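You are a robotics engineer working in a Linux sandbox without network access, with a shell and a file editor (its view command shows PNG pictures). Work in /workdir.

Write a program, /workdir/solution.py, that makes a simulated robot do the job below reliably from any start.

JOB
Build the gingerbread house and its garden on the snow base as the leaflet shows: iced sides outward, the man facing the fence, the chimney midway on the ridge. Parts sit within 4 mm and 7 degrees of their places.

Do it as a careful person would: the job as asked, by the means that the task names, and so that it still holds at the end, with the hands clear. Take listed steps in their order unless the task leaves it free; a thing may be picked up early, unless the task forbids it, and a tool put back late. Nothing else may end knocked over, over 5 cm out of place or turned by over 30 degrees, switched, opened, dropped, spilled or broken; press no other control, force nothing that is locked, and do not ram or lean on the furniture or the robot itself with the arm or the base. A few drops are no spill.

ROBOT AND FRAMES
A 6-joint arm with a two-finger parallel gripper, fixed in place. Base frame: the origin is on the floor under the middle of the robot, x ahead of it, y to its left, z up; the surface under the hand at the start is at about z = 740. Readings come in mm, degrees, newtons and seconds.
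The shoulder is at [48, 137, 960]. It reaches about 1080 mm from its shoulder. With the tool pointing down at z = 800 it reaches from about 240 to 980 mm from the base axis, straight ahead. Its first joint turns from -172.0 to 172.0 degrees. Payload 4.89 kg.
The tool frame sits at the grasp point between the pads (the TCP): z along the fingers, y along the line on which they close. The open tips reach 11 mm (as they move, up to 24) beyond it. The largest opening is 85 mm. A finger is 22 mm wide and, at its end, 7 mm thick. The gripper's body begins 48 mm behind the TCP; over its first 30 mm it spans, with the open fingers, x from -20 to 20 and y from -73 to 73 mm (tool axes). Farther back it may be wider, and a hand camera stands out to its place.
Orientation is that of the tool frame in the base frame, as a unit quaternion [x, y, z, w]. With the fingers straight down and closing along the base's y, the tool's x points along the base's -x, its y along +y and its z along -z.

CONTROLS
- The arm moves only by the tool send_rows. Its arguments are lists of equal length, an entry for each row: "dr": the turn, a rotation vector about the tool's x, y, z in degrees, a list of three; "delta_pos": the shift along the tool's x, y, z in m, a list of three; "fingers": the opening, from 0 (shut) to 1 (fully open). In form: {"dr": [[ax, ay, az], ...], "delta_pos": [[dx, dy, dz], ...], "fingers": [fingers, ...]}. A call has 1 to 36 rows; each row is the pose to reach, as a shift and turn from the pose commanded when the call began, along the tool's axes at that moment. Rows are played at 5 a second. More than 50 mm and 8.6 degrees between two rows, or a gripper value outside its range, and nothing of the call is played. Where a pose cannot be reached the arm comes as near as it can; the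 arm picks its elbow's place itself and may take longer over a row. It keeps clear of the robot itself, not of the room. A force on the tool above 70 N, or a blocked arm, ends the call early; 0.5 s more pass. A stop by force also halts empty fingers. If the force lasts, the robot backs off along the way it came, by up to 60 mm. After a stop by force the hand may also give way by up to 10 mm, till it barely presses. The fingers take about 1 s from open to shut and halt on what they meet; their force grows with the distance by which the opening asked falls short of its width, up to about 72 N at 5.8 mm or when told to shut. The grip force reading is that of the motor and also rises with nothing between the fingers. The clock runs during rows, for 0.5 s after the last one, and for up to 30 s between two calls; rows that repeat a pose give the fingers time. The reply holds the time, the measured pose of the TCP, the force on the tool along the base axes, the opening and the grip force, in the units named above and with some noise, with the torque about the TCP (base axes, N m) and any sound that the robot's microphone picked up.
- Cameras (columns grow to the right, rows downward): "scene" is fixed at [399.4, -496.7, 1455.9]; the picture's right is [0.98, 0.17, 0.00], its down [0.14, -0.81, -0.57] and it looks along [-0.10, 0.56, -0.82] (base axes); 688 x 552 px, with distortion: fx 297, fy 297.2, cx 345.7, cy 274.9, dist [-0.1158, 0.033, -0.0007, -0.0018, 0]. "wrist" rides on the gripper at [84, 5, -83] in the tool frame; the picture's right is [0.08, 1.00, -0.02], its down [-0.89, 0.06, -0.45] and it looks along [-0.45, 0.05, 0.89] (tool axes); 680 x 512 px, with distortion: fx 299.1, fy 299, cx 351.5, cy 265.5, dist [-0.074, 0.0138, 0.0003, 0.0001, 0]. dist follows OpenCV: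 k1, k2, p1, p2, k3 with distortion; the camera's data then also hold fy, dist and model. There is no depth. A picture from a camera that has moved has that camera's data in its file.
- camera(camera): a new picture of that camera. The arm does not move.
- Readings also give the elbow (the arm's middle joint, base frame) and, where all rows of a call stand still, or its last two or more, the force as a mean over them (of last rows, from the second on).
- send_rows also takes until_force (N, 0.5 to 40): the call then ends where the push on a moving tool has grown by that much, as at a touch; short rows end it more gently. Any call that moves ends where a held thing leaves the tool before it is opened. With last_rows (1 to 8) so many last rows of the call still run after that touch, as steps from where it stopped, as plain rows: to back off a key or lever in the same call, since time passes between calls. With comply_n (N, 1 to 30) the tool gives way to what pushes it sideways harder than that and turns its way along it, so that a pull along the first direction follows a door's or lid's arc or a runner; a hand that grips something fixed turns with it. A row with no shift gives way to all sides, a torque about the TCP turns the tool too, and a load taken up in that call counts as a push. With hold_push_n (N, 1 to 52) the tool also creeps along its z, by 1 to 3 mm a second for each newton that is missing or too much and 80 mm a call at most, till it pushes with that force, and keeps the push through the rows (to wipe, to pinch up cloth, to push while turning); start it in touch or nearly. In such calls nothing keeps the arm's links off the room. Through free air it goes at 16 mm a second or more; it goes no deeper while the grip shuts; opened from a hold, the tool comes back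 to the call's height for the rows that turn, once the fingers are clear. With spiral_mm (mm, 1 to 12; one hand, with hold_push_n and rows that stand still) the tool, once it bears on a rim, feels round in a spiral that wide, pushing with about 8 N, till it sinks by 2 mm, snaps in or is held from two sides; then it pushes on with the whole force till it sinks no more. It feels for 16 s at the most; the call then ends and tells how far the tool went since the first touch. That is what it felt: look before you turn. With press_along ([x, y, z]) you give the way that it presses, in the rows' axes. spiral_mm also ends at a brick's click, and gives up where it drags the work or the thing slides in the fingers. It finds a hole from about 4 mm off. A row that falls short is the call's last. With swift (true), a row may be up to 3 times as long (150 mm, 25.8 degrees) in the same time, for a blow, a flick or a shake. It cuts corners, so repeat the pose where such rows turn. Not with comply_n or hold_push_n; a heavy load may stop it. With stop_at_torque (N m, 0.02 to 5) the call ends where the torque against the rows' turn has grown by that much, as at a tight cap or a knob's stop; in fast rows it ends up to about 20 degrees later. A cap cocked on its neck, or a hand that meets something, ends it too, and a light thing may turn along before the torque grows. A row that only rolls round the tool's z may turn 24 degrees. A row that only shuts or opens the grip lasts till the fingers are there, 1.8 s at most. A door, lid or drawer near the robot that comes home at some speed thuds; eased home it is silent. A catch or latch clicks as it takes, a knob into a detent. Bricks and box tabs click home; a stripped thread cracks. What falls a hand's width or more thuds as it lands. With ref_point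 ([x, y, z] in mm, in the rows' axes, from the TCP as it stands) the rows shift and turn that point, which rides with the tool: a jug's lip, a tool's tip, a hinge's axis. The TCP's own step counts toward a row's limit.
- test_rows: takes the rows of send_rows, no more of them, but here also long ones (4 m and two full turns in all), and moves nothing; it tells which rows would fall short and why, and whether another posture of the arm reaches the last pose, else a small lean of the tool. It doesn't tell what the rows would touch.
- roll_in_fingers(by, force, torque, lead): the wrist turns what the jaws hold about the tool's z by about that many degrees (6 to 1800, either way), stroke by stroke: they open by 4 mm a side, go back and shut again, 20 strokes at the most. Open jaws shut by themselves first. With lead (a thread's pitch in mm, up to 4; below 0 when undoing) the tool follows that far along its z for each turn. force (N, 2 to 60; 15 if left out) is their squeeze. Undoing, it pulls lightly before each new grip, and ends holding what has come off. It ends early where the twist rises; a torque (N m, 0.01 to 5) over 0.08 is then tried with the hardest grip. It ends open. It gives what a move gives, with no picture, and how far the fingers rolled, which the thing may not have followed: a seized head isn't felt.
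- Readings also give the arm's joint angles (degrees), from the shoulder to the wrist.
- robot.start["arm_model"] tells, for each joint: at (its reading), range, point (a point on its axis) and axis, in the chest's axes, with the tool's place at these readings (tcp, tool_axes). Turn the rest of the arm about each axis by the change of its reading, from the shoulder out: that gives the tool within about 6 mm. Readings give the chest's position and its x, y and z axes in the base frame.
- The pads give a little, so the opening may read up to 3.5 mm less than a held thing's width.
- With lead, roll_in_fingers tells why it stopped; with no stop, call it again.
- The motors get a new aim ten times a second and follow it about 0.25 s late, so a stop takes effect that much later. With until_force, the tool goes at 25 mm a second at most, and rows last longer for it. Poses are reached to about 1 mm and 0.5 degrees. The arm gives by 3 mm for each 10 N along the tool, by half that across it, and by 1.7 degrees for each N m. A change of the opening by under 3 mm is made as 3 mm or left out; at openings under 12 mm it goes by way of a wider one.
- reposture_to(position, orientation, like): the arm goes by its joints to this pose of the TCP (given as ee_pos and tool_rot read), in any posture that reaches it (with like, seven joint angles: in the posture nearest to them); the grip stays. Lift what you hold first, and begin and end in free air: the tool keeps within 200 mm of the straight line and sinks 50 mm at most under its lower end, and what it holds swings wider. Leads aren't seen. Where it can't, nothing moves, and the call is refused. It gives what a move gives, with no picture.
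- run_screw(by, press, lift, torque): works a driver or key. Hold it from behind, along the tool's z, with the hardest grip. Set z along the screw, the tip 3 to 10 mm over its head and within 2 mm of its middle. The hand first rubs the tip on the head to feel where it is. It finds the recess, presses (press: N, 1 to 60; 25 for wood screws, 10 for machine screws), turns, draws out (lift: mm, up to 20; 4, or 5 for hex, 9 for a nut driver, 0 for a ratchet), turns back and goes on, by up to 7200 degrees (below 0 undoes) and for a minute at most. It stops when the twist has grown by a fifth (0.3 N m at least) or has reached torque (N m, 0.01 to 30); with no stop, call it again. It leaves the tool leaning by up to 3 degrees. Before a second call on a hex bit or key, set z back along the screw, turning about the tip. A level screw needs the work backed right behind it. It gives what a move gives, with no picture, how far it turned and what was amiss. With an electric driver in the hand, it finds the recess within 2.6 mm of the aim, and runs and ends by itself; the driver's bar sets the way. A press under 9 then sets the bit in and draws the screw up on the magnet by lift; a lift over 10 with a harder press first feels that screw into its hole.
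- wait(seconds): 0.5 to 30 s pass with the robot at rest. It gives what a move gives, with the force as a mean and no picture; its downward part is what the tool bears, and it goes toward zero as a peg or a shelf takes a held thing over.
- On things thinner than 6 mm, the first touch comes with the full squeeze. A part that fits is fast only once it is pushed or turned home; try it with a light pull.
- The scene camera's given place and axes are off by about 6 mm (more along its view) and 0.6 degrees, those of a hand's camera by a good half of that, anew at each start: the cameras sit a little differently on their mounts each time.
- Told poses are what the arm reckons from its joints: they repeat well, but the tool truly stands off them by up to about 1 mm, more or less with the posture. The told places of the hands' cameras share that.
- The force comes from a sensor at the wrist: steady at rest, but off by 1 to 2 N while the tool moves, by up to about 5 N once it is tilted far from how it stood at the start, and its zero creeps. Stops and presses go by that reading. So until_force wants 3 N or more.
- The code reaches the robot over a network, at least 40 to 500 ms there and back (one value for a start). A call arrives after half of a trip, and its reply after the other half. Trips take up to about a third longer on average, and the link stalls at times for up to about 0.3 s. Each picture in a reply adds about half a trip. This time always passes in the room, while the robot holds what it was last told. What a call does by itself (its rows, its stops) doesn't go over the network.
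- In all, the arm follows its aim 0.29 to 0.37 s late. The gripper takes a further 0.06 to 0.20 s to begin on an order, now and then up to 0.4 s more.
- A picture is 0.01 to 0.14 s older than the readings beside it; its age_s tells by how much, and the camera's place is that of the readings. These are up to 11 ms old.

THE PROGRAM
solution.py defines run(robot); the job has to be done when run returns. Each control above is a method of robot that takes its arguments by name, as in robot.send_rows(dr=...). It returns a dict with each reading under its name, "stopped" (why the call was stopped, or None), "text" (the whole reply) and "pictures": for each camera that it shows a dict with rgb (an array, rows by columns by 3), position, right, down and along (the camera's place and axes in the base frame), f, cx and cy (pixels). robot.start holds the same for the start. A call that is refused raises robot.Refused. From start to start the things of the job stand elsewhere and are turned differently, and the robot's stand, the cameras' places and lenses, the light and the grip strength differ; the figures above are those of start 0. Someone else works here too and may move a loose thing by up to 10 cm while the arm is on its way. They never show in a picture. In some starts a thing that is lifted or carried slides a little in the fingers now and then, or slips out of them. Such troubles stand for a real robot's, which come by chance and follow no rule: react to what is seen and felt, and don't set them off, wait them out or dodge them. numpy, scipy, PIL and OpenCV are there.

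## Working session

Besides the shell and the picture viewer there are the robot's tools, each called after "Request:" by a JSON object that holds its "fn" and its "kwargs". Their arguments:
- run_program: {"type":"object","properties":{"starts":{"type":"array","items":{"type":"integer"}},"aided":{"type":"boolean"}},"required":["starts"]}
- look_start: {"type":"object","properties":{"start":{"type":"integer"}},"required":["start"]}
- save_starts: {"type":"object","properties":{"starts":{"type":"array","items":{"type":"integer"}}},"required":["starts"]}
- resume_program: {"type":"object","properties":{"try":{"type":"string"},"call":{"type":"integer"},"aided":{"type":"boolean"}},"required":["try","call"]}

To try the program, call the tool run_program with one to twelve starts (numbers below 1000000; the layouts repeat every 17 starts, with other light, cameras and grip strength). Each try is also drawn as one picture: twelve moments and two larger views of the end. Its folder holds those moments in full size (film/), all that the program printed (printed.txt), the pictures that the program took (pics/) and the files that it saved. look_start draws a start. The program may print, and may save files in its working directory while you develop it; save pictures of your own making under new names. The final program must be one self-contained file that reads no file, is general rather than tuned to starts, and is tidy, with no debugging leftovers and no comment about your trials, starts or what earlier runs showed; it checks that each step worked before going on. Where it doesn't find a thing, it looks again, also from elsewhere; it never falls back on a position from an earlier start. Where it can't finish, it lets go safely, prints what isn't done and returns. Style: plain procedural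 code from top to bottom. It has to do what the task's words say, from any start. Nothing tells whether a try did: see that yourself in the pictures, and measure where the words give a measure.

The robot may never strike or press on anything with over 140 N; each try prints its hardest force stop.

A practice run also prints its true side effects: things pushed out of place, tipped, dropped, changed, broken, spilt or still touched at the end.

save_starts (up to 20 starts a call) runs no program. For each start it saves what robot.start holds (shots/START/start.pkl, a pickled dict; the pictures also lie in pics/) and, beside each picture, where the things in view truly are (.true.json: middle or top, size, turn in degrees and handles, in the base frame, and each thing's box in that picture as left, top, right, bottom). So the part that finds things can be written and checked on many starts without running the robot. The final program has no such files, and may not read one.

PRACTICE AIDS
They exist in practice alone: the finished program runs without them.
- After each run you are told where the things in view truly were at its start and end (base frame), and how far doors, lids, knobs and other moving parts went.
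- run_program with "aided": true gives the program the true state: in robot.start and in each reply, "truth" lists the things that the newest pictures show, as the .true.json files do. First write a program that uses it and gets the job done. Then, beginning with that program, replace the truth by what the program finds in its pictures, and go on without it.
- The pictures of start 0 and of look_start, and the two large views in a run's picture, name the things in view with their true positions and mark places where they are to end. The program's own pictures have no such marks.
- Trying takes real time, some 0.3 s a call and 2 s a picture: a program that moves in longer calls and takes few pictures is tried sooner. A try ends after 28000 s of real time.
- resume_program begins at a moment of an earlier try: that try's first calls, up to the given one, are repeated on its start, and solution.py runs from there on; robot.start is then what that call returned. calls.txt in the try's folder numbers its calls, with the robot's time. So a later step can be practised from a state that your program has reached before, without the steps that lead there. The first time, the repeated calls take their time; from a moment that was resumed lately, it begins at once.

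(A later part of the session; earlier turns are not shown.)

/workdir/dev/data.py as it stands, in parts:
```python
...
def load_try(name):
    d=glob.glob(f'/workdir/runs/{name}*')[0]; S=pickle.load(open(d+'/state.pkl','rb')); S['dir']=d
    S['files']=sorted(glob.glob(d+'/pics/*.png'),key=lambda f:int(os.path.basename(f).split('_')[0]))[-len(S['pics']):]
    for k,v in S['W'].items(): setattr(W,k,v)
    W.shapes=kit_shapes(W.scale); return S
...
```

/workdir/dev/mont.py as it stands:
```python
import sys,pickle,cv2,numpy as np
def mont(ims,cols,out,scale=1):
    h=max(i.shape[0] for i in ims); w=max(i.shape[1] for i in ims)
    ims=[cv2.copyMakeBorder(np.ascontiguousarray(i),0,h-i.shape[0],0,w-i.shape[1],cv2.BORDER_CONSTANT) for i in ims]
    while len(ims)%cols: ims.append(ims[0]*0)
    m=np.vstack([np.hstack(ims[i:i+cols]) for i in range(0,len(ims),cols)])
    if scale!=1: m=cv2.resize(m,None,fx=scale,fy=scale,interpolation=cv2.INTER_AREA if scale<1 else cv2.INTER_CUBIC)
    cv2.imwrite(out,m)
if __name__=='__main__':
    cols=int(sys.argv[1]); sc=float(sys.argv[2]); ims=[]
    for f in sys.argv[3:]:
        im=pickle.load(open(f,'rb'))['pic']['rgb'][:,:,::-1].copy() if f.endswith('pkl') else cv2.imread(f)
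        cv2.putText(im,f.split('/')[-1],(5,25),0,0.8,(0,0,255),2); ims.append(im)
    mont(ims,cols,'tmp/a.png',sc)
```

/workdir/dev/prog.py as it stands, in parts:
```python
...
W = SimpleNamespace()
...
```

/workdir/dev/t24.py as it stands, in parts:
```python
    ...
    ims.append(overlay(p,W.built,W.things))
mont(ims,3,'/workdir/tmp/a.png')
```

Request:
{"fn": "run_program", "kwargs": {"starts": [215,216,217,218,219,220,221,222,223,224,225,226], "aided": true}}

```text
start 215: the program ran to its end; ended at 1008 s after 537 calls; force stops 0; side effects: none; picture: runs/018_start215/film.png
truly, at the start (base frame, mm): snow base middle [629.0, 275.0, 746.0], turned -81.0 degrees; window gable middle [748.0, 543.0, 801.0], turned 91.0 degrees; door gable middle [709.0, 542.0, 801.0], turned 91.0 degrees; side wall middle [670.0, 541.0, 777.0], turned 91.0 degrees; roof panel middle [474.0, 597.0, 748.0], turned 101.0 degrees; lower tree half middle [751.0, 65.0, 778.0], turned 96.0 degrees; upper tree half middle [761.0, -27.0, 777.0], turned -84.0 degrees; biscuit fence middle [673.0, 57.0, 763.0], turned 96.0 degrees; cake pop middle [889.0, -111.0, 744.0], turned -152.0 degrees; side wall middle [631.0, 541.0, 777.0], turned 91.0 degrees; roof panel middle [407.0, -17.0, 748.0], turned -5.0 degrees; lower tree half middle [712.0, 61.0, 778.0], turned 96.0 degrees; upper tree half middle [722.0, -32.0, 777.0], turned -84.0 degrees; biscuit fence middle [634.0, 53.0, 763.0], turned 96.0 degrees; cake pop middle [711.0, -169.0, 744.0], turned 170.0 degrees; gingerbread man middle [683.0, -36.0, 779.0], turned 96.0 degrees
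truly, at the end (base frame, mm): snow base middle [629.0, 276.0, 746.0], turned -81.0 degrees; window gable middle [733.0, 292.0, 804.0], turned 99.0 degrees; door gable middle [622.0, 274.0, 804.0], turned -81.0 degrees; side wall middle [686.0, 231.0, 779.0], turned 9.0 degrees; roof panel middle [684.0, 242.0, 844.0], turned 9.0 degrees; lower tree half middle [696.0, 173.0, 780.0], turned -81.0 degrees; upper tree half middle [661.0, 394.0, 797.0], turned -171.0 degrees; biscuit fence middle [533.0, 200.0, 765.0], turned 99.0 degrees; cake pop middle [559.0, 369.0, 777.0], turned -5.0 degrees; side wall middle [669.0, 336.0, 779.0], turned -171.0 degrees; roof panel middle [671.0, 324.0, 844.0], turned -171.0 degrees; lower tree half middle [661.0, 394.0, 780.0], turned 99.0 degrees; upper tree half middle [696.0, 173.0, 797.0], turned -171.0 degrees; biscuit fence middle [515.0, 319.0, 765.0], turned 99.0 degrees; cake pop middle [573.0, 315.0, 777.0], turned 88.0 degrees; gingerbread man middle [591.0, 178.0, 781.0], turned -81.0 degrees
Trying again, as the pop did not go into its place.
real 1364 cpu 147 troubles 3

start 216: the program did not end by itself; ended at 84 s after 56 calls; force stops 0; side effects: none; picture: runs/018_start216/film.png
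truly, at the start (base frame, mm): snow base middle [762.0, 134.0, 740.0], turned -91.0 degrees; window gable middle [889.0, 421.0, 792.0], turned 86.0 degrees; door gable middle [852.0, 424.0, 792.0], turned 86.0 degrees; side wall middle [816.0, 427.0, 769.0], turned 86.0 degrees; roof panel middle [590.0, 347.0, 742.0], turned -118.0 degrees; lower tree half middle [838.0, -115.0, 770.0], turned -109.0 degrees; upper tree half middle [814.0, -198.0, 769.0], turned -107.0 degrees; biscuit fence middle [769.0, -94.0, 756.0], turned 73.0 degrees; cake pop middle [605.0, -173.0, 739.0], turned 155.0 degrees; side wall middle [780.0, 429.0, 769.0], turned 86.0 degrees; roof panel middle [549.0, 17.0, 742.0], turned 164.0 degrees; lower tree half middle [804.0, -105.0, 770.0], turned 73.0 degrees; upper tree half middle [779.0, -187.0, 769.0], turned -107.0 degrees; biscuit fence middle [734.0, -84.0, 756.0], turned 73.0 degrees; cake pop middle [725.0, -327.0, 739.0], turned 86.0 degrees; gingerbread man middle [744.0, -177.0, 771.0], turned 73.0 degrees
truly, at the end (base frame, mm): snow base middle [762.0, 134.0, 740.0], turned -91.0 degrees; window gable middle [889.0, 421.0, 792.0], turned 86.0 degrees; door gable middle [852.0, 424.0, 792.0], turned 86.0 degrees; side wall middle [816.0, 427.0, 769.0], turned 86.0 degrees; roof panel middle [590.0, 347.0, 742.0], turned -118.0 degrees; lower tree half middle [838.0, -115.0, 770.0], turned -109.0 degrees; upper tree half middle [814.0, -198.0, 769.0], turned -107.0 degrees; biscuit fence middle [769.0, -94.0, 756.0], turned 73.0 degrees; cake pop middle [605.0, -173.0, 739.0], turned 155.0 degrees; side wall middle [780.0, 429.0, 769.0], turned 86.0 degrees; roof panel middle [549.0, 17.0, 742.0], turned 164.0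 degrees; lower tree half middle [804.0, -105.0, 770.0], turned 73.0 degrees; upper tree half middle [779.0, -187.0, 769.0], turned -107.0 degrees; biscuit fence middle [734.0, -84.0, 756.0], turned 73.0 degrees; cake pop middle [725.0, -327.0, 739.0], turned 86.0 degrees; gingerbread man middle [744.0, -177.0, 771.0], turned 73.0 degrees

start 217: the program did not end by itself; ended at 80 s after 56 calls; force stops 0; side effects: none; picture: runs/018_start217/film.png
truly, at the start (base frame, mm): snow base middle [726.0, 247.0, 747.0], turned -84.0 degrees; window gable middle [762.0, 477.0, 799.0], turned 82.0 degrees; door gable middle [798.0, 472.0, 799.0], turned 82.0 degrees; side wall middle [726.0, 483.0, 776.0], turned 82.0 degrees; roof panel middle [443.0, 416.0, 749.0], turned -35.0 degrees; lower tree half middle [780.0, 12.0, 777.0], turned 93.0 degrees; upper tree half middle [783.0, -74.0, 776.0], turned -87.0 degrees; biscuit fence middle [707.0, 9.0, 763.0], turned 93.0 degrees; cake pop middle [533.0, 144.0, 746.0], turned -89.0 degrees; side wall middle [690.0, 488.0, 776.0], turned 82.0 degrees; roof panel middle [549.0, -43.0, 749.0], turned -104.0 degrees; lower tree half middle [743.0, 10.0, 777.0], turned 93.0 degrees; upper tree half middle [747.0, -75.0, 776.0], turned -87.0 degrees; biscuit fence middle [671.0, 7.0, 763.0], turned 93.0 degrees; cake pop middle [880.0, -162.0, 746.0], turned -115.0 degrees; gingerbread man middle [711.0, -77.0, 778.0], turned 93.0 degrees
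truly, at the end (base frame, mm): snow base middle [726.0, 247.0, 747.0], turned -84.0 degrees; window gable middle [762.0, 477.0, 799.0], turned 82.0 degrees; door gable middle [798.0, 472.0, 799.0], turned 82.0 degrees; side wall middle [726.0, 483.0, 776.0], turned 82.0 degrees; roof panel middle [443.0, 416.0, 749.0], turned -35.0 degrees; lower tree half middle [780.0, 12.0, 777.0], turned 93.0 degrees; upper tree half middle [783.0, -74.0, 776.0], turned -87.0 degrees; biscuit fence middle [707.0, 9.0, 763.0], turned 93.0 degrees; cake pop middle [533.0, 144.0, 746.0], turned -89.0 degrees; side wall middle [690.0, 488.0, 776.0], turned 82.0 degrees; roof panel middle [549.0, -43.0, 749.0], turned -104.0 degrees; lower tree half middle [743.0, 10.0, 777.0], turned 93.0 degrees; upper tree half middle [747.0, -75.0, 776.0], turned -87.0 degrees; biscuit fence middle [671.0, 7.0, 763.0], turned 93.0 degrees; cake pop middle [880.0, -162.0, 746.0], turned -115.0 degrees; gingerbread man middle [711.0, -77.0, 778.0], turned 93.0 degrees

start 218: the program ran to its end; ended at 1179 s after 581 calls; force stops 0; side effects: house wall0 broken; house wall1 broken; picture: runs/018_start218/film.png
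truly, at the start (base frame, mm): snow base middle [641.0, 232.0, 742.0], turned -96.0 degrees; window gable middle [773.0, 482.0, 792.0], turned 89.0 degrees; door gable middle [808.0, 481.0, 792.0], turned 89.0 degrees; side wall middle [738.0, 483.0, 770.0], turned 89.0 degrees; roof panel middle [503.0, 500.0, 744.0], turned -163.0 degrees; lower tree half middle [762.0, -7.0, 770.0], turned 88.0 degrees; upper tree half middle [759.0, -90.0, 770.0], turned -92.0 degrees; biscuit fence middle [692.0, -5.0, 758.0], turned 88.0 degrees; cake pop middle [659.0, -257.0, 741.0], turned -6.0 degrees; side wall middle [703.0, 484.0, 770.0], turned 89.0 degrees; roof panel middle [556.0, -58.0, 744.0], turned -102.0 degrees; lower tree half middle [727.0, -6.0, 770.0], turned 88.0 degrees; upper tree half middle [724.0, -89.0, 770.0], turned -92.0 degrees; biscuit fence middle [656.0, -4.0, 758.0], turned 88.0 degrees; cake pop middle [602.0, -190.0, 741.0], turned -61.0 degrees; gingerbread man middle [689.0, -88.0, 771.0], turned 88.0 degrees
truly, at the end (base frame, mm): snow base middle [642.0, 232.0, 742.0], turned -96.0 degrees; window gable middle [738.0, 221.0, 794.0], turned 84.0 degrees; door gable middle [637.0, 232.0, 794.0], turned -96.0 degrees; side wall middle [680.0, 169.0, 770.0], turned -6.0 degrees; roof panel middle [683.0, 190.0, 830.0], turned -6.0 degrees; lower tree half middle [675.0, 127.0, 772.0], turned -96.0 degrees; upper tree half middle [698.0, 326.0, 788.0], turned 174.0 degrees; biscuit fence middle [542.0, 189.0, 759.0], turned -96.0 degrees; cake pop middle [618.0, 278.0, 774.0], turned 77.0 degrees; side wall middle [692.0, 274.0, 771.0], turned 174.0 degrees; roof panel middle [691.0, 264.0, 830.0], turned 174.0 degrees; lower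 tree half middle [698.0, 326.0, 772.0], turned 84.0 degrees; upper tree half middle [675.0, 128.0, 788.0], turned 174.0 degrees; biscuit fence middle [555.0, 296.0, 759.0], turned 84.0 degrees; cake pop middle [607.0, 331.0, 770.0], turned -6.0 degrees; gingerbread man middle [587.0, 156.0, 773.0], turned -97.0 degrees
Trying again, as the fingers did not get hold of the pop.
real 1508 cpu 140 troubles 4

start 219: the program ran to its end; ended at 1162 s after 550 calls; force stops 0; side effects: house back broken; house trunk0 broken; house fence0 broken; house trunk1 broken; house crown1 broken; house red broken; picture: runs/018_start219/film.png
truly, at the start (base frame, mm): snow base middle [729.0, 337.0, 754.0], turned -74.0 degrees; window gable middle [789.0, 606.0, 811.0], turned 93.0 degrees; door gable middle [829.0, 608.0, 811.0], turned 93.0 degrees; side wall middle [749.0, 604.0, 786.0], turned 93.0 degrees; roof panel middle [611.0, 593.0, 756.0], turned -99.0 degrees; lower tree half middle [868.0, 119.0, 787.0], turned -84.0 degrees; upper tree half middle [875.0, 24.0, 786.0], turned -86.0 degrees; biscuit fence middle [788.0, 113.0, 772.0], turned 94.0 degrees; cake pop middle [712.0, -77.0, 753.0], turned 67.0 degrees; side wall middle [709.0, 602.0, 786.0], turned 93.0 degrees; roof panel middle [504.0, 72.0, 756.0], turned 28.0 degrees; lower tree half middle [828.0, 116.0, 787.0], turned 94.0 degrees; upper tree half middle [835.0, 21.0, 786.0], turned -86.0 degrees; biscuit fence middle [748.0, 110.0, 772.0], turned 94.0 degrees; cake pop middle [654.0, -21.0, 753.0], turned 101.0 degrees; gingerbread man middle [795.0, 18.0, 788.0], turned 94.0 degrees
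truly, at the end (base frame, mm): snow base middle [729.0, 334.0, 754.0], turned -74.0 degrees; window gable middle [857.0, 370.0, 810.0], turned 106.0 degrees; door gable middle [726.0, 334.0, 814.0], turned -74.0 degrees; side wall middle [792.0, 298.0, 788.0], turned 16.0 degrees; roof panel middle [769.0, 406.0, 840.0], turned -150.0 degrees; lower tree half middle [819.0, 241.0, 787.0], turned 106.0 degrees; upper tree half middle [666.0, 437.0, 782.0], turned -162.0 degrees; biscuit fence middle [641.0, 245.0, 774.0], turned 106.0 degrees; cake pop middle [712.0, -77.0, 753.0], turned 67.0 degrees; roof panel middle [800.0, 294.0, 841.0], turned 2.0 degrees; lower tree half middle [757.0, 462.0, 787.0], turned -74.0 degrees; upper tree half middle [835.0, 21.0, 786.0], turned -86.0 degrees; biscuit fence middle [608.0, 364.0, 774.0], turned 106.0 degrees; cake pop middle [666.0, 368.0, 786.0], turned 90.0 degrees; gingerbread man middle [702.0, 230.0, 790.0], turned -74.0 degrees; red gumdrop middle [690.0, 324.0, 764.0], turned 115.0 degrees
Trying again, as the upper tree did not come up.
Trying again, as the upper tree is lost.
real 1493 cpu 186 troubles 9

start 220: the program ran to its end; ended at 1559 s after 825 calls; force stops 0; side effects: house back broken; house door broken; house trunk0 broken; house crown0 broken; house pop0 broken; house trunk1 broken; picture: runs/018_start220/film.png
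truly, at the start (base frame, mm): snow base middle [757.0, -156.0, 754.0], turned -92.0 degrees; window gable middle [793.0, 97.0, 809.0], turned 93.0 degrees; door gable middle [832.0, 100.0, 809.0], turned 93.0 degrees; side wall middle [754.0, 95.0, 784.0], turned 93.0 degrees; roof panel middle [620.0, 195.0, 756.0], turned -96.0 degrees; lower tree half middle [842.0, -371.0, 785.0], turned 89.0 degrees; upper tree half middle [840.0, -463.0, 784.0], turned -91.0 degrees; biscuit fence middle [764.0, -369.0, 771.0], turned 89.0 degrees; cake pop middle [393.0, -338.0, 752.0], turned -31.0 degrees; side wall middle [715.0, 93.0, 784.0], turned 93.0 degrees; roof panel middle [603.0, -389.0, 756.0], turned -171.0 degrees; lower tree half middle [803.0, -370.0, 785.0], turned 89.0 degrees; upper tree half middle [801.0, -463.0, 784.0], turned -91.0 degrees; biscuit fence middle [725.0, -368.0, 771.0], turned 89.0 degrees; cake pop middle [942.0, -382.0, 752.0], turned -79.0 degrees; gingerbread man middle [762.0, -462.0, 787.0], turned 89.0 degrees
truly, at the end (base frame, mm): snow base middle [790.0, -134.0, 754.0], turned -90.0 degrees; window gable middle [917.0, -134.0, 807.0], turned 90.0 degrees; door gable middle [762.0, -134.0, 807.0], turned -90.0 degrees; side wall middle [839.0, -179.0, 786.0], turned 0.0 degrees; roof panel middle [865.0, -235.0, 774.0], turned -1.0 degrees; lower tree half middle [556.0, -457.0, 746.0], turned -60.0 degrees; upper tree half middle [808.0, -244.0, 809.0], turned 179.0 degrees; biscuit fence middle [685.0, -193.0, 773.0], turned 90.0 degrees; cake pop middle [720.0, 42.0, 763.0], turned -175.0 degrees; side wall middle [839.0, -80.0, 787.0], turned 180.0 degrees; roof panel middle [851.0, -34.0, 773.0], turned 180.0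 degrees; lower tree half middle [795.0, -22.0, 771.0], turned 90.0 degrees; upper tree half middle [817.0, -22.0, 815.0], turned 0.0 degrees; biscuit fence middle [685.0, -73.0, 773.0], turned 90.0 degrees; cake pop middle [751.0, -20.0, 770.0], turned -20.0 degrees; gingerbread man middle [736.0, -224.0, 789.0], turned -91.0 degrees
Trying again, as the lower tree did not go into its place.
Trying again, as the lower tree is not where it was.
Trying again, as the lower tree is lost.
Trying again, as the red gumdrop did not go into its place.
Trying again, as the fingers did not get hold of the red gumdrop.
Trying again, as the red gumdrop is not where it was.
Trying again, as the pop did not go into its place.
Trying again, as the pop did not go into its place.
Trying again, as the pop is not where it was.
Trying again, as the pop slipped out.
Trying again, as the pop is lost.
Trying again, as the fingers did not get hold of the pop.
Trying again, as the pop slipped out.
Trying again, as there is no way to grip the pop.
Trying again, as there is no way to grip the pop.
Trying again, as there is no way to grip the pop.
real 2133 cpu 238 troubles 23

start 221: the program ran to its end; ended at 1110 s after 570 calls; force stops 0; side effects: house pop1 is still touched; picture: runs/018_start221/film.png
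truly, at the start (base frame, mm): snow base middle [649.0, 362.0, 749.0], turned -162.0 degrees; window gable middle [747.0, 691.0, 799.0], turned 96.0 degrees; door gable middle [782.0, 694.0, 799.0], turned 96.0 degrees; side wall middle [712.0, 687.0, 776.0], turned 96.0 degrees; roof panel middle [487.0, 642.0, 751.0], turned -72.0 degrees; lower tree half middle [826.0, 166.0, 777.0], turned 93.0 degrees; upper tree half middle [831.0, 83.0, 776.0], turned -87.0 degrees; biscuit fence middle [756.0, 162.0, 764.0], turned 93.0 degrees; cake pop middle [760.0, -21.0, 748.0], turned -115.0 degrees; side wall middle [677.0, 684.0, 776.0], turned 96.0 degrees; roof panel middle [609.0, 110.0, 751.0], turned -73.0 degrees; lower tree half middle [791.0, 164.0, 777.0], turned 93.0 degrees; upper tree half middle [796.0, 81.0, 776.0], turned -87.0 degrees; biscuit fence middle [720.0, 160.0, 764.0], turned 93.0 degrees; cake pop middle [559.0, -102.0, 748.0], turned -122.0 degrees; gingerbread man middle [760.0, 79.0, 778.0], turned 93.0 degrees
truly, at the end (base frame, mm): snow base middle [649.0, 362.0, 749.0], turned -162.0 degrees; window gable middle [801.0, 580.0, 751.0], turned 72.0 degrees; door gable middle [656.0, 367.0, 808.0], turned 19.0 degrees; side wall middle [621.0, 306.0, 780.0], turned -72.0 degrees; roof panel middle [717.0, 331.0, 823.0], turned 113.0 degrees; lower tree half middle [758.0, 351.0, 779.0], turned -162.0 degrees; upper tree half middle [532.0, 290.0, 758.0], turned -69.0 degrees; biscuit fence middle [756.0, 162.0, 764.0], turned 93.0 degrees; cake pop middle [696.0, 399.0, 764.0], turned 83.0 degrees; side wall middle [705.0, 334.0, 778.0], turned 108.0 degrees; roof panel middle [587.0, 284.0, 785.0], turned -72.0 degrees; lower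 tree half middle [578.0, 132.0, 742.0], turned 10.0 degrees; upper tree half middle [759.0, 351.0, 795.0], turned -72.0 degrees; biscuit fence middle [720.0, 160.0, 764.0], turned 93.0 degrees; cake pop middle [674.0, 417.0, 815.0], turned 14.0 degrees; gingerbread man middle [760.0, 79.0, 778.0], turned 93.0 degrees
Trying again, as the arm was stopped on its way.
Trying again, as the window gable is lost.
Trying again, as the arm was stopped on its way.
Trying again, as the arm was stopped on its way.
Trying again, as the lower tree is not where it was.
Trying again, as the lower tree is lost.
Trying again, as the pop did not go into its place.
Trying again, as the pop slipped out.
Trying again, as the pop is lost.
Trying again, as the pop did not go into its place.
Trying again, as the pop did not go into its place.
real 1392 cpu 156 troubles 15

start 222: the program ran to its end; ended at 1157 s after 583 calls; force stops 0; side effects: house pop0 broken; house red broken; house yellow broken; mill base was pushed out of place; picture: runs/018_start222/film.png
truly, at the start (base frame, mm): snow base middle [624.0, 298.0, 740.0], turned -89.0 degrees; window gable middle [774.0, 505.0, 790.0], turned 66.0 degrees; door gable middle [742.0, 519.0, 790.0], turned 66.0 degrees; side wall middle [709.0, 534.0, 768.0], turned 66.0 degrees; roof panel middle [454.0, 531.0, 741.0], turned -173.0 degrees; lower tree half middle [775.0, 94.0, 769.0], turned -89.0 degrees; upper tree half middle [778.0, 9.0, 768.0], turned -88.0 degrees; biscuit fence middle [703.0, 91.0, 755.0], turned 92.0 degrees; cake pop middle [447.0, -172.0, 738.0], turned 131.0 degrees; side wall middle [677.0, 548.0, 768.0], turned 66.0 degrees; roof panel middle [567.0, 4.0, 741.0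], turned -82.0 degrees; lower tree half middle [739.0, 92.0, 769.0], turned 91.0 degrees; upper tree half middle [742.0, 8.0, 768.0], turned -88.0 degrees; biscuit fence middle [668.0, 90.0, 755.0], turned 92.0 degrees; cake pop middle [870.0, -25.0, 738.0], turned 167.0 degrees; gingerbread man middle [706.0, 7.0, 769.0], turned 92.0 degrees
truly, at the end (base frame, mm): snow base middle [624.0, 298.0, 740.0], turned -89.0 degrees; window gable middle [721.0, 299.0, 792.0], turned 91.0 degrees; door gable middle [618.0, 298.0, 792.0], turned -89.0 degrees; side wall middle [669.0, 250.0, 770.0], turned 1.0 degrees; roof panel middle [669.0, 336.0, 829.0], turned -179.0 degrees; lower tree half middle [670.0, 197.0, 770.0], turned -89.0 degrees; upper tree half middle [670.0, 196.0, 786.0], turned 180.0 degrees; biscuit fence middle [529.0, 242.0, 757.0], turned 91.0 degrees; cake pop middle [578.0, 340.0, 768.0], turned 77.0 degrees; side wall middle [668.0, 347.0, 770.0], turned -179.0 degrees; roof panel middle [669.0, 260.0, 829.0], turned 1.0 degrees; lower tree half middle [668.0, 400.0, 770.0], turned 91.0 degrees; upper tree half middle [669.0, 399.0, 786.0], turned 1.0 degrees; biscuit fence middle [527.0, 351.0, 757.0], turned 91.0 degrees; cake pop middle [602.0, -123.0, 748.0], turned -55.0 degrees; gingerbread man middle [576.0, 215.0, 771.0], turned -89.0 degrees
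Trying again, as the roof did not come up.
Trying again, as the pop did not come up.
Trying again, as the pop slipped out.
Trying again, as the pop is lost.
real 1417 cpu 187 troubles 4

start 223: the program ran to its end; ended at 1394 s after 691 calls; force stops 0; side effects: house crown0 broken; house fence0 broken; house pop0 broken; house crown1 broken; house chimney was dropped, not set down; picture: runs/018_start223/film.png
truly, at the start (base frame, mm): snow base middle [586.0, 346.0, 750.0], turned -70.0 degrees; window gable middle [704.0, 642.0, 807.0], turned -82.0 degrees; door gable middle [743.0, 648.0, 807.0], turned -82.0 degrees; side wall middle [664.0, 637.0, 781.0], turned 98.0 degrees; roof panel middle [529.0, 635.0, 752.0], turned -84.0 degrees; lower tree half middle [767.0, 148.0, 782.0], turned 94.0 degrees; upper tree half middle [774.0, 54.0, 781.0], turned -86.0 degrees; biscuit fence middle [687.0, 142.0, 768.0], turned 94.0 degrees; cake pop middle [568.0, 30.0, 748.0], turned 156.0 degrees; side wall middle [625.0, 631.0, 781.0], turned 98.0 degrees; roof panel middle [424.0, 62.0, 752.0], turned -34.0 degrees; lower tree half middle [727.0, 145.0, 782.0], turned 94.0 degrees; upper tree half middle [734.0, 51.0, 781.0], turned -86.0 degrees; biscuit fence middle [647.0, 139.0, 768.0], turned 94.0 degrees; cake pop middle [546.0, -61.0, 748.0], turned 22.0 degrees; gingerbread man middle [694.0, 47.0, 783.0], turned 94.0 degrees
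truly, at the end (base frame, mm): snow base middle [595.0, 337.0, 750.0], turned -71.0 degrees; window gable middle [695.0, 372.0, 809.0], turned 109.0 degrees; door gable middle [585.0, 334.0, 809.0], turned -71.0 degrees; side wall middle [659.0, 302.0, 783.0], turned 19.0 degrees; roof panel middle [672.0, 259.0, 793.0], turned 19.0 degrees; lower tree half middle [518.0, 661.0, 743.0], turned -150.0 degrees; upper tree half middle [696.0, 219.0, 764.0], turned 15.0 degrees; biscuit fence middle [473.0, 360.0, 770.0], turned 109.0 degrees; cake pop middle [506.0, -7.0, 746.0], turned 22.0 degrees; side wall middle [627.0, 399.0, 783.0], turned -161.0 degrees; roof panel middle [604.0, 443.0, 792.0], turned -161.0 degrees; lower tree half middle [457.0, 610.0, 778.0], turned -123.0 degrees; upper tree half middle [581.0, 549.0, 743.0], turned 25.0 degrees; biscuit fence middle [514.0, 246.0, 770.0], turned -71.0 degrees; cake pop middle [531.0, 367.0, 781.0], turned 124.0 degrees; gingerbread man middle [573.0, 233.0, 786.0], turned -71.0 degrees
Trying again, as the arm was stopped on its way.
Trying again, as the arm was stopped on its way.
Trying again, as the lower tree is not where it was.
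Trying again, as the lower tree is not where it was.
Trying again, as the fingers did not get hold of the pop.
Trying again, as the pop did not go into its place.
Trying again, as the pop did not go into its place.
Trying again, as the fingers did not get hold of the pop.
Trying again, as the fingers did not get hold of the pop.
real 1831 cpu 163 troubles 16

start 224: the program ran to its end; ended at 1216 s after 552 calls; force stops 0; side effects: house back broken; house door broken; house wall0 broken; house fence0 broken; house fence1 broken; house man broken; picture: runs/018_start224/film.png
truly, at the start (base frame, mm): snow base middle [635.0, 328.0, 749.0], turned -52.0 degrees; window gable middle [587.0, 611.0, 801.0], turned 142.0 degrees; door gable middle [565.0, 582.0, 801.0], turned 142.0 degrees; side wall middle [542.0, 554.0, 778.0], turned 142.0 degrees; roof panel middle [383.0, 448.0, 751.0], turned -75.0 degrees; lower tree half middle [874.0, 244.0, 779.0], turned 130.0 degrees; upper tree half middle [927.0, 177.0, 778.0], turned -52.0 degrees; biscuit fence middle [817.0, 200.0, 765.0], turned 128.0 degrees; cake pop middle [704.0, -59.0, 748.0], turned 79.0 degrees; side wall middle [520.0, 525.0, 778.0], turned 142.0 degrees; roof panel middle [735.0, 104.0, 751.0], turned -42.0 degrees; lower tree half middle [846.0, 222.0, 779.0], turned 128.0 degrees; upper tree half middle [899.0, 154.0, 778.0], turned -52.0 degrees; biscuit fence middle [789.0, 177.0, 765.0], turned 128.0 degrees; cake pop middle [834.0, 15.0, 748.0], turned -32.0 degrees; gingerbread man middle [870.0, 132.0, 779.0], turned 128.0 degrees
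truly, at the end (base frame, mm): snow base middle [634.0, 329.0, 749.0], turned -52.0 degrees; window gable middle [707.0, 387.0, 802.0], turned 128.0 degrees; door gable middle [624.0, 322.0, 802.0], turned -52.0 degrees; side wall middle [700.0, 319.0, 779.0], turned 39.0 degrees; roof panel middle [638.0, 382.0, 840.0], turned -142.0 degrees; lower tree half middle [734.0, 277.0, 780.0], turned -52.0 degrees; upper tree half middle [734.0, 277.0, 797.0], turned -142.0 degrees; biscuit fence middle [523.0, 312.0, 767.0], turned 128.0 degrees; cake pop middle [536.0, 374.0, 778.0], turned 5.0 degrees; side wall middle [639.0, 395.0, 779.0], turned -141.0 degrees; roof panel middle [685.0, 321.0, 840.0], turned 38.0 degrees; lower tree half middle [602.0, 436.0, 780.0], turned 128.0 degrees; upper tree half middle [685.0, 502.0, 759.0], turned 39.0 degrees; biscuit fence middle [592.0, 226.0, 767.0], turned 129.0 degrees; cake pop middle [570.0, 335.0, 778.0], turned 115.0 degrees; gingerbread man middle [647.0, 233.0, 781.0], turned -51.0 degrees
Trying again, as the figure rack has been moved.
Trying again, as the figure rack is gone.
Trying again, as the figure rack is gone.
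Trying again, as the figure rack is gone.
real 1494 cpu 154 troubles 9

start 225: the program ran to its end; ended at 1202 s after 588 calls; force stops 0; side effects: house back broken; house pop0 broken; house pop1 broken; picture: runs/018_start225/film.png
truly, at the start (base frame, mm): snow base middle [720.0, 235.0, 745.0], turned -86.0 degrees; window gable middle [848.0, 526.0, 802.0], turned 79.0 degrees; door gable middle [887.0, 519.0, 802.0], turned 79.0 degrees; side wall middle [809.0, 534.0, 777.0], turned 79.0 degrees; roof panel middle [646.0, 499.0, 748.0], turned -108.0 degrees; lower tree half middle [890.0, 19.0, 778.0], turned 91.0 degrees; upper tree half middle [890.0, -75.0, 777.0], turned -89.0 degrees; biscuit fence middle [810.0, 18.0, 763.0], turned 91.0 degrees; cake pop middle [516.0, 13.0, 744.0], turned -176.0 degrees; side wall middle [770.0, 542.0, 777.0], turned 79.0 degrees; roof panel middle [671.0, -44.0, 748.0], turned -70.0 degrees; lower tree half middle [850.0, 18.0, 778.0], turned 91.0 degrees; upper tree half middle [851.0, -76.0, 777.0], turned -89.0 degrees; biscuit fence middle [771.0, 18.0, 763.0], turned 91.0 degrees; cake pop middle [870.0, -147.0, 751.0], turned 18.0 degrees; gingerbread man middle [811.0, -76.0, 779.0], turned 91.0 degrees
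truly, at the end (base frame, mm): snow base middle [720.0, 235.0, 745.0], turned -86.0 degrees; window gable middle [827.0, 243.0, 804.0], turned 94.0 degrees; door gable middle [714.0, 235.0, 804.0], turned 94.0 degrees; roof panel middle [767.0, 281.0, 845.0], turned -176.0 degrees; lower tree half middle [778.0, 126.0, 780.0], turned -87.0 degrees; upper tree half middle [778.0, 125.0, 798.0], turned 4.0 degrees; biscuit fence middle [617.0, 168.0, 765.0], turned -86.0 degrees; cake pop middle [667.0, 281.0, 777.0], turned 82.0 degrees; side wall middle [767.0, 292.0, 779.0], turned -176.0 degrees; roof panel middle [773.0, 197.0, 845.0], turned 4.0 degrees; lower tree half middle [763.0, 351.0, 780.0], turned 94.0 degrees; upper tree half middle [764.0, 352.0, 798.0], turned 4.0 degrees; biscuit fence middle [610.0, 289.0, 765.0], turned 94.0 degrees; cake pop middle [865.0, -146.0, 750.0], turned 17.0 degrees; gingerbread man middle [674.0, 140.0, 781.0], turned -86.0 degrees; biscuit chimney middle [770.0, 239.0, 886.0], turned -86.0 degrees
Trying again, as the fingers did not get hold of the chimney.
Trying again, as the chimney is not where it was.
Trying again, as the fingers did not get hold of the pop.
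Trying again, as the fingers did not get hold of the pop.
Trying again, as the fingers did not get hold of the pop.
Trying again, as the fingers did not get hold of the pop.
Trying again, as the fingers did not get hold of the pop.
real 1463 cpu 147 troubles 8

start 226: the program ran to its end; ended at 1212 s after 602 calls; force stops 0; side effects: house red broken; house yellow broken; house yellow was dropped, not set down; picture: runs/018_start226/film.png
truly, at the start (base frame, mm): snow base middle [686.0, 308.0, 751.0], turned -93.0 degrees; window gable middle [746.0, 598.0, 808.0], turned -83.0 degrees; door gable middle [786.0, 603.0, 808.0], turned -83.0 degrees; side wall middle [706.0, 594.0, 782.0], turned 97.0 degrees; roof panel middle [658.0, 741.0, 753.0], turned 174.0 degrees; lower tree half middle [782.0, 88.0, 783.0], turned 86.0 degrees; upper tree half middle [774.0, -6.0, 782.0], turned -94.0 degrees; biscuit fence middle [702.0, 94.0, 769.0], turned 86.0 degrees; cake pop middle [737.0, -124.0, 749.0], turned -120.0 degrees; side wall middle [667.0, 589.0, 782.0], turned 97.0 degrees; roof panel middle [463.0, 71.0, 753.0], turned -15.0 degrees; lower tree half middle [742.0, 91.0, 783.0], turned 85.0 degrees; upper tree half middle [735.0, -3.0, 782.0], turned -94.0 degrees; biscuit fence middle [662.0, 97.0, 769.0], turned 86.0 degrees; cake pop middle [810.0, 23.0, 757.0], turned 63.0 degrees; gingerbread man middle [695.0, 0.0, 784.0], turned 86.0 degrees
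truly, at the end (base frame, mm): snow base middle [686.0, 308.0, 751.0], turned -93.0 degrees; window gable middle [793.0, 302.0, 810.0], turned 87.0 degrees; door gable middle [679.0, 308.0, 810.0], turned -93.0 degrees; side wall middle [733.0, 251.0, 784.0], turned -3.0 degrees; roof panel middle [734.0, 263.0, 851.0], turned -3.0 degrees; lower tree half middle [742.0, 419.0, 785.0], turned 87.0 degrees; upper tree half middle [742.0, 420.0, 803.0], turned 177.0 degrees; biscuit fence middle [582.0, 374.0, 771.0], turned 87.0 degrees; cake pop middle [638.0, 358.0, 782.0], turned 72.0 degrees; roof panel middle [738.0, 348.0, 851.0], turned 177.0 degrees; lower tree half middle [730.0, 191.0, 785.0], turned -93.0 degrees; upper tree half middle [731.0, 191.0, 803.0], turned 177.0 degrees; biscuit fence middle [575.0, 252.0, 771.0], turned 87.0 degrees; cake pop middle [636.0, 416.0, 782.0], turned 25.0 degrees; gingerbread man middle [626.0, 218.0, 786.0], turned -93.0 degrees; biscuit chimney middle [735.0, 305.0, 892.0], turned -93.0 degrees
Trying again, as the yellow gumdrop slipped out.
Trying again, as the yellow gumdrop is lost.
Trying again, as the fingers did not get hold of the red gumdrop.
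Trying again, as the fingers did not get hold of the red gumdrop.
Trying again, as the fingers did not get hold of the red gumdrop.
Trying again, as the fingers did not get hold of the red gumdrop.
Trying again, as the fingers did not get hold of the red gumdrop.
real 1525 cpu 200 troubles 7
```

```bash
cd /workdir
cd dev && python t21.py 018_start215 018_start218 018_start219 018_start22{0,1,2,3,4,5,6} 2>&1 | head -3; cat ../runs/018_start216/printed.txt | tail -5; ls ../runs/018_start216; cat > t21.py <<'E'
from data import *
import re
for name in sys.argv[1:]:
    S=load_try(name); out=[]; soft=''
    for s in S['states']:
        t=s['text'].split()
        if '==' in t: kind=''.join(x[:2] for x in t[4:7] if x[0].isalpha())
        if 'soft' in t: out.append('(%s %s>%s/%s)'%(kind,t[4][:3],t[5][:-1],t[6][:-1]))
        elif 'gripped' in t and not out[-1:][0:1]==None and not (out and out[-1][0]=='(' and kind in out[-1]): out.append('%s %s/%s'%(kind,t[5][:-1],t[6][:-3]))
    print(name,round(W.scale,3),' '.join(out)[:900])
E
python t21.py 018_start215 018_start218 018_start219 018_start22{0,1,2,3,4,5,6}
```

```text
018_start215 1.033 
018_start218 0.926 
018_start219 1.061 
calls.txt
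film
film.png
pics
printed.txt
solution.py
018_start215 1.033 wiga 6.8/30 siwa 5.9/31 siwa 6.8/14 doga 6.8/31 ro 21.7/15 ro 21.7/14 ch 27.9/19 lotr 5.6/34 lotr 5.6/33 uptr 5.6/34 uptr 5.6/33 (pugu 1.6>16.1/3.1) (yegu 1.6>15.5/2.3) (yegu 2.4>15.2/5.1) (regu 1.6>16.1/2.0) (regu 2.4>16.1/4.6) (po 1.6>20.1/3.2) (po 1.6>21.1/1.0) (po 2.4>20.8/1.9) (po 3.4>20.5/1.4) (po 4.6>19.5/3.6) (po 1.6>21.7/0.7) (po 2.4>20.8/2.0) (po 3.4>19.5/3.2) ma 6.5/30 fe 6.8/15 fe 5.6/29
018_start218 0.926 wiga 4.4/49 siwa 3.7/47 siwa 3.7/47 doga 4.4/48 ro 19.7/18 ro 19.7/19 ch 25.2/29 lotr 5.1/49 lotr 4.8/49 uptr 4.8/49 uptr 4.8/49 (pugu 1.6>14.3/4.9) (yegu 1.6>14.3/4.9) (regu 1.6>14.3/5.1) (po 1.6>19.0/1.0) (po 2.4>18.7/1.3) (po 3.4>17.3/3.9) (PApo 1.6>17.7/2.8) (PApo 2.4>17.3/4.3) (po 1.6>19.0/0.6) (po 2.4>18.4/1.3) (po 3.4>16.7/5.2) ma 4.1/48 fe 4.8/49 fe 4.1/48
018_start219 1.061 wiga 4.1/56 siwa 6.7/26 siwa 6.7/25 doga 6.3/25 ro 21.8/20 ro 21.8/20 ch 25.9/17 lotr 3.3/61 lotr 3.3/61 uptr 3.0/60 uptr 3.7/29 (pugu 1.6>15.9/4.2) (yegu 1.6>15.9/1.9) (yegu 2.4>15.5/11.0) (regu 1.6>15.2/0.1) (regu 2.4>14.4/0.0) (regu 3.4>13.3/0.1) (regu 4.6>13.3/1.9) (po 1.6>21.8/0.8) (po 2.4>21.1/1.2) (po 3.4>19.2/5.6) ma 5.5/56 fe 7.0/28 fe 5.2/56
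018_start220 1.033 wiga 3.5/70 siwa 4.8/78 siwa 4.8/78 doga 3.2/76 ro 20.5/26 ro 21.1/31 ch 27.2/43 lotr 2.9/76 lotr 2.9/77 uptr 3.2/77 uptr 2.9/76 (pugu 1.6>16.0/5.6) (yegu 1.6>15.7/5.8) (regu 1.6>14.7/0.7) (regu 2.4>14.7/3.3) (regu 1.6>15.4/0.1) (regu 2.4>14.1/0.1) (regu 3.4>13.1/0.0) (regu 4.6>12.5/0.5) (PAregu 1.6>15.7/5.5) (PAregu 1.6>15.7/2.5) (PAregu 2.4>14.4/1.5) (PAregu 3.4>14.1/5.9) (po 1.6>21.1/0.6) (po 2.4>20.8/2.2) (po 3.4>19.8/2.4) (po 4.6>17.9/8.4) (po 1.6>21.1/0.8) (po 2.4>20.5/1.5) (po 3.4>19.8/2.3) (po 4.6>18.9/4.3) (po 1.6>21.1/1.5) (po 2.4>20.5/1.3) (po 3.4>19.8/2.3) (po 4.6>17.9/0.9) (po 1.6>21.1/0.7) (po 2.4>20.5/0.1) (po 3.4>19.2/0.0) (po 4.6>18.2/0.3) (po 1.6>21.1/0.1) (po 2.4>20.5/0.0) (po 3.4>19.2/0.1) (po 4.6>18.2/0.8) ma 6.7/65 fe 6.4/74 fe 6.1/73
018_start221 0.926 wiga 6.0/23 siwa 5.7/22 siwa 5.7/21 doga 6.0/22 ro 19.2/12 ro 19.2/11 ch 24.9/17 lotr 3.9/20 lotr 3.6/20 uptr 3.9/21 uptr 4.5/21 (pugu 1.6>14.4/2.2) (pugu 2.4>14.4/3.8) (yegu 1.6>14.1/2.3) (yegu 2.4>13.5/5.3) (regu 1.6>13.2/1.1) (regu 2.4>13.2/2.0) (regu 3.4>13.2/3.7) (po 1.6>19.5/0.9) (po 2.4>18.9/3.3) (po 1.6>19.2/1.2) (po 2.4>18.3/2.9) (po 1.6>19.5/1.1) (po 2.4>18.3/3.5) (po 1.6>19.5/0.7) (po 2.4>18.9/1.7) (po 3.4>18.3/3.2)
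018_start222 0.939 wiga 6.0/36 siwa 6.0/35 siwa 6.4/35 doga 6.0/35 ro 20.0/13 ro 20.0/13 ro 20.0/13 ch 31.2/14 lotr 4.8/34 lotr 4.4/34 uptr 4.4/35 uptr 4.0/33 (pugu 1.6>14.4/1.2) (pugu 2.4>14.0/4.7) (yegu 1.6>14.4/1.7) (yegu 2.4>14.0/5.3) (regu 1.6>14.4/1.1) (regu 2.4>14.0/5.0) (po 1.6>19.2/1.8) (po 2.4>19.2/2.1) (po 3.4>17.6/0.0) (po 4.6>16.4/1.7) (PApo 1.6>19.6/1.1) (PApo 2.4>18.4/0.3) (PApo 3.4>16.8/4.0) (po 1.6>21.2/17.0) ma 6.0/36 fe 5.6/35 fe 6.0/36
018_start223 1.052 wiga 6.8/44 siwa 5.5/47 siwa 6.8/20 doga 7.2/22 ro 20.8/13 ro 21.1/18 ch 25.6/14 lotr 4.3/49 lotr 4.3/49 PAlotr 33.1/23 uptr 4.3/48 uptr 4.3/48 (pugu 1.6>16.3/4.8) (yegu 1.6>16.1/4.9) (regu 1.6>16.1/4.3) (po 1.6>22.1/1.0) (po 2.4>21.1/1.6) (po 3.4>19.6/3.2) (po 1.6>21.6/0.1) (po 2.4>20.8/0.0) (po 3.4>19.6/0.0) (po 4.6>18.8/0.4) (po 1.6>22.1/0.2) (po 2.4>20.8/0.0) (po 3.4>19.9/0.0) (po 4.6>19.6/1.6) (po 1.6>21.1/0.1) (po 2.4>21.1/0.1) (po 3.4>19.9/0.1) (po 4.6>19.2/2.3) (po 1.6>21.6/0.1) (po 2.4>20.8/0.0) (po 3.4>19.6/0.1) (po 4.6>18.4/0.0) (po 1.6>21.6/0.1) (po 2.4>20.4/0.1) (po 3.4>19.2/0.1) (po 4.6>18.4/0.1) ma 6.8/45 fe 4.8/44 fe 6.5/19
018_start224 0.957 wiga 3.5/67 siwa 3.9/67 siwa 3.9/68 doga 3.9/67 ro 19.5/30 ro 19.5/30 ch 31.2/27 lotr 4.3/68 lotr 4.3/68 uptr 3.5/67 uptr 3.9/68 (pugu 1.6>13.3/0.0) (pugu 2.4>13.3/0.0) (pugu 3.4>12.5/0.0) (pugu 4.6>12.1/7.4) (yegu 1.6>14.4/4.8) (regu 1.6>14.0/0.0) (regu 2.4>12.9/0.0) (regu 3.4>12.5/2.7) (regu 4.6>12.5/7.5) (po 1.6>19.5/1.6) (po 2.4>19.1/2.2) (po 3.4>17.9/6.3) (po 1.6>19.5/1.6) (po 2.4>19.1/2.7) (po 3.4>17.6/6.1) ma 2.7/67 fe 4.3/68 fe 4.3/64
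018_start225 1.045 wiga 3.2/49 siwa 6.8/21 siwa 6.8/21 doga 4.8/19 ro 21.6/17 ro 21.6/15 ch 28.4/31 lotr 4.8/52 lotr 4.8/53 uptr 4.8/52 uptr 4.8/52 (pugu 1.6>16.0/3.8) (yegu 1.6>16.0/2.8) (yegu 2.4>15.6/8.2) (regu 1.6>16.3/2.8) (regu 2.4>16.0/6.9) (po 1.6>21.6/1.7) (po 2.4>21.2/1.8) (po 3.4>20.1/0.1) (po 4.6>18.4/0.8) (PApo 1.6>21.6/1.4) (PApo 2.4>21.2/2.5) (PApo 3.4>20.1/2.2) (PApo 4.6>18.4/0.5) (PApo 1.6>21.2/0.1) (PApo 2.4>20.4/0.1) (PApo 3.4>19.2/0.1) (PApo 4.6>18.4/0.2) (PApo 1.6>21.6/0.1) (PApo 2.4>20.4/0.0) (PApo 3.4>19.6/0.0) (PApo 4.6>18.4/0.1) (PApo 1.6>21.6/0.1) (PApo 2.4>20.4/0.1) (PApo 3.4>19.6/0.0) (PApo 4.6>18.4/0.1) (PApo 1.6>21.6/0.0) (PApo 2.4>20.4/0.2) (PApo 3.4>19.6/0.0) (PApo 4.6>18.4/0.1) ma 4.8/47 fe 7.1/24 fe 5.6/47
018_start226 1.055 wiga 6.8/31 siwa 5.3/32 siwa 6.8/14 doga 6.8/32 ro 22.0/14 ro 21.7/14 ch 28.5/21 lotr 5.3/35 lotr 5.3/35 uptr 5.3/35 uptr 5.6/35 (pugu 1.6>16.1/2.5) (pugu 2.4>15.2/0.7) (pugu 3.4>14.9/4.5) (yegu 1.6>15.2/0.1) (yegu 2.4>14.3/0.1) (yegu 3.4>13.9/1.2) (yegu 4.6>12.7/0.8) (regu 1.6>16.1/1.2) (regu 2.4>14.9/1.8) (regu 3.4>13.6/0.1) (regu 4.6>12.4/0.0) (regu 1.6>16.4/2.0) (regu 2.4>13.9/0.0) (regu 3.4>13.3/0.0) (regu 4.6>12.4/0.2) (regu 1.6>15.2/0.1) (regu 2.4>13.9/0.0) (regu 3.4>13.3/0.0) (regu 4.6>12.4/0.1) (regu 1.6>15.2/0.0) (regu 2.4>14.3/0.0) (regu 3.4>13.3/0.0) (regu 4.6>12.4/0.0) (regu 1.6>15.2/0.0) (regu 2.4>14.3/0.1) (regu 3.4>13.3/0.1) (regu 4.6>12.4/0.0) (po 1.6>22.0/1.6) (po 2.4>21.7/1.6) (po 3.4>20.5/3.9) (PApo 1.6>20.8/2.7) (PApo 2.4>21.1/1.9) (PApo 3.4>20.8/3.4) (po 1.6>22.0/0.8) (po 2.4>21.7/1.8) (po 3.4>20.8/3.6) ma 6.8/16 fe 7.1/32 fe 7.1/32
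```

```bash
cd /workdir && awk '/== pop/{f=1} f' runs/018_start225/log.txt | head -32 | cut -c1-150; cd dev; cat > crop.py <<'E'
# crop.py TRY "(n,..)" [x0 x1 y0 y1 zoom cols]
from data import *
S=load_try(sys.argv[1]); a=[float(v) for v in sys.argv[3:]] or [0,680,0,512,0.7,4]; x0,x1,y0,y1=map(int,a[:4]); ims=[]
for n in eval(sys.argv[2]):
    im=cv2.resize(cv2.imread(S['files'][n-1])[y0:y1,x0:x1],None,fx=a[4],fy=a[4],interpolation=cv2.INTER_CUBIC if a[4]>1 else cv2.INTER_AREA); cv2.putText(im,str(n),(5,20),0,.6,(0,0,255),2); ims.append(im)
mont(ims,min(int(a[5]),len(ims)),'/workdir/tmp/a.png')
E
```

```text
c386 p115 t838 == pop 7.45 [3.1 0.0 48.5] [-10.9 -50.7 -76.0] [26.5 -14.6 26.9]
c391 p117 t849 check pop 0.75 [-1.0 -0.3 -0.3 -0.2 0.5 -0.3]
c391 p117 t849 before T[0.6 0.5 0.8]/-0
c396 p117 t858 soft 1.60 21.60 1.70
c399 p117 t862 soft 2.40 21.20 1.80
c401 p117 t866 REPLY stopped in row 3: the held thing left the tool; the commanded pose is  {} [2.4 1.0 -2.1]
c402 p117 t868 soft 3.40 20.10 0.10
c405 p117 t872 soft 4.60 18.40 0.80
c405 p117 t872 gripped 22.87 18.40 0.80 [0.1 -0.4 -0.5 0.5 0.2 0.1]
c409 p118 t881 in hand 0.55 [-0.8 0.3 1.5 -0.1 0.3 -0.0] 18.40 T[-0.3 0.3 -0.4]/2
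c409 p118 t881 check base 0.65 [-0.3 -0.6 0.1 0.0 0.0 -0.0]
c411 p118 t887 left [-0.6 -0.8 -5.5 -0.1 0.1 0.1] [-0.3 -1.1 3.0]
c416 p120 t893 check pop 0.47 [-0.9 1.1 -0.9 0.9 1.9 -0.0]
c416 p120 t893 placed pop True 1.10 T[-0.5 0.1 -0.2]/0
c416 p120 t893 == PARK pop 7.74 [-17.8 17.1 42.5] [3.4 5.5 122.0]
c421 p122 t906 check pop 0.61 [-1.8 -0.6 -0.5 -0.6 1.1 0.7]
c421 p122 t906 before T[1.1 0.2 -0.1]/-0
c426 p122 t914 soft 1.60 21.60 1.40
c429 p122 t919 soft 2.40 21.20 2.50
c431 p122 t923 REPLY stopped in row 3: the held thing left the tool; the commanded pose is  {} [-0.1 1.1 0.2]
c432 p122 t924 soft 3.40 20.10 2.20
c434 p122 t928 REPLY stopped in row 3: the held thing left the tool; the commanded pose is  {} [-0.3 0.9 0.1]
c435 p122 t929 soft 4.60 18.40 0.50
c435 p122 t929 blocked [-0.3 0.7 0.3] 18.40 [0.2 -0.1 0.1 0.1 0.0 0.2]
c437 p122 t932 TROUBLE the fingers did not get hold of the pop
c437 p122 t932 == PARK pop 7.64 [-16.7 16.6 43.6] [3.4 5.5 122.0]
c441 p124 t938 check pop 0.35 [-0.1 -0.3 -0.8 0.4 2.0 -0.0]
c441 p124 t938 before T[-1.1 0.4 -0.2]/4
c446 p124 t947 soft 1.60 21.20 0.10
c449 p124 t952 soft 2.40 20.40 0.10
c452 p124 t956 soft 3.40 19.20 0.10
c455 p124 t961 soft 4.60 18.40 0.20
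```

```bash
cd /workdir/dev && python crop.py 018_start225 "(117,118,119,120,122,123,124)" 240 460 170 400 1.9 4
```

```text
(no output)
```

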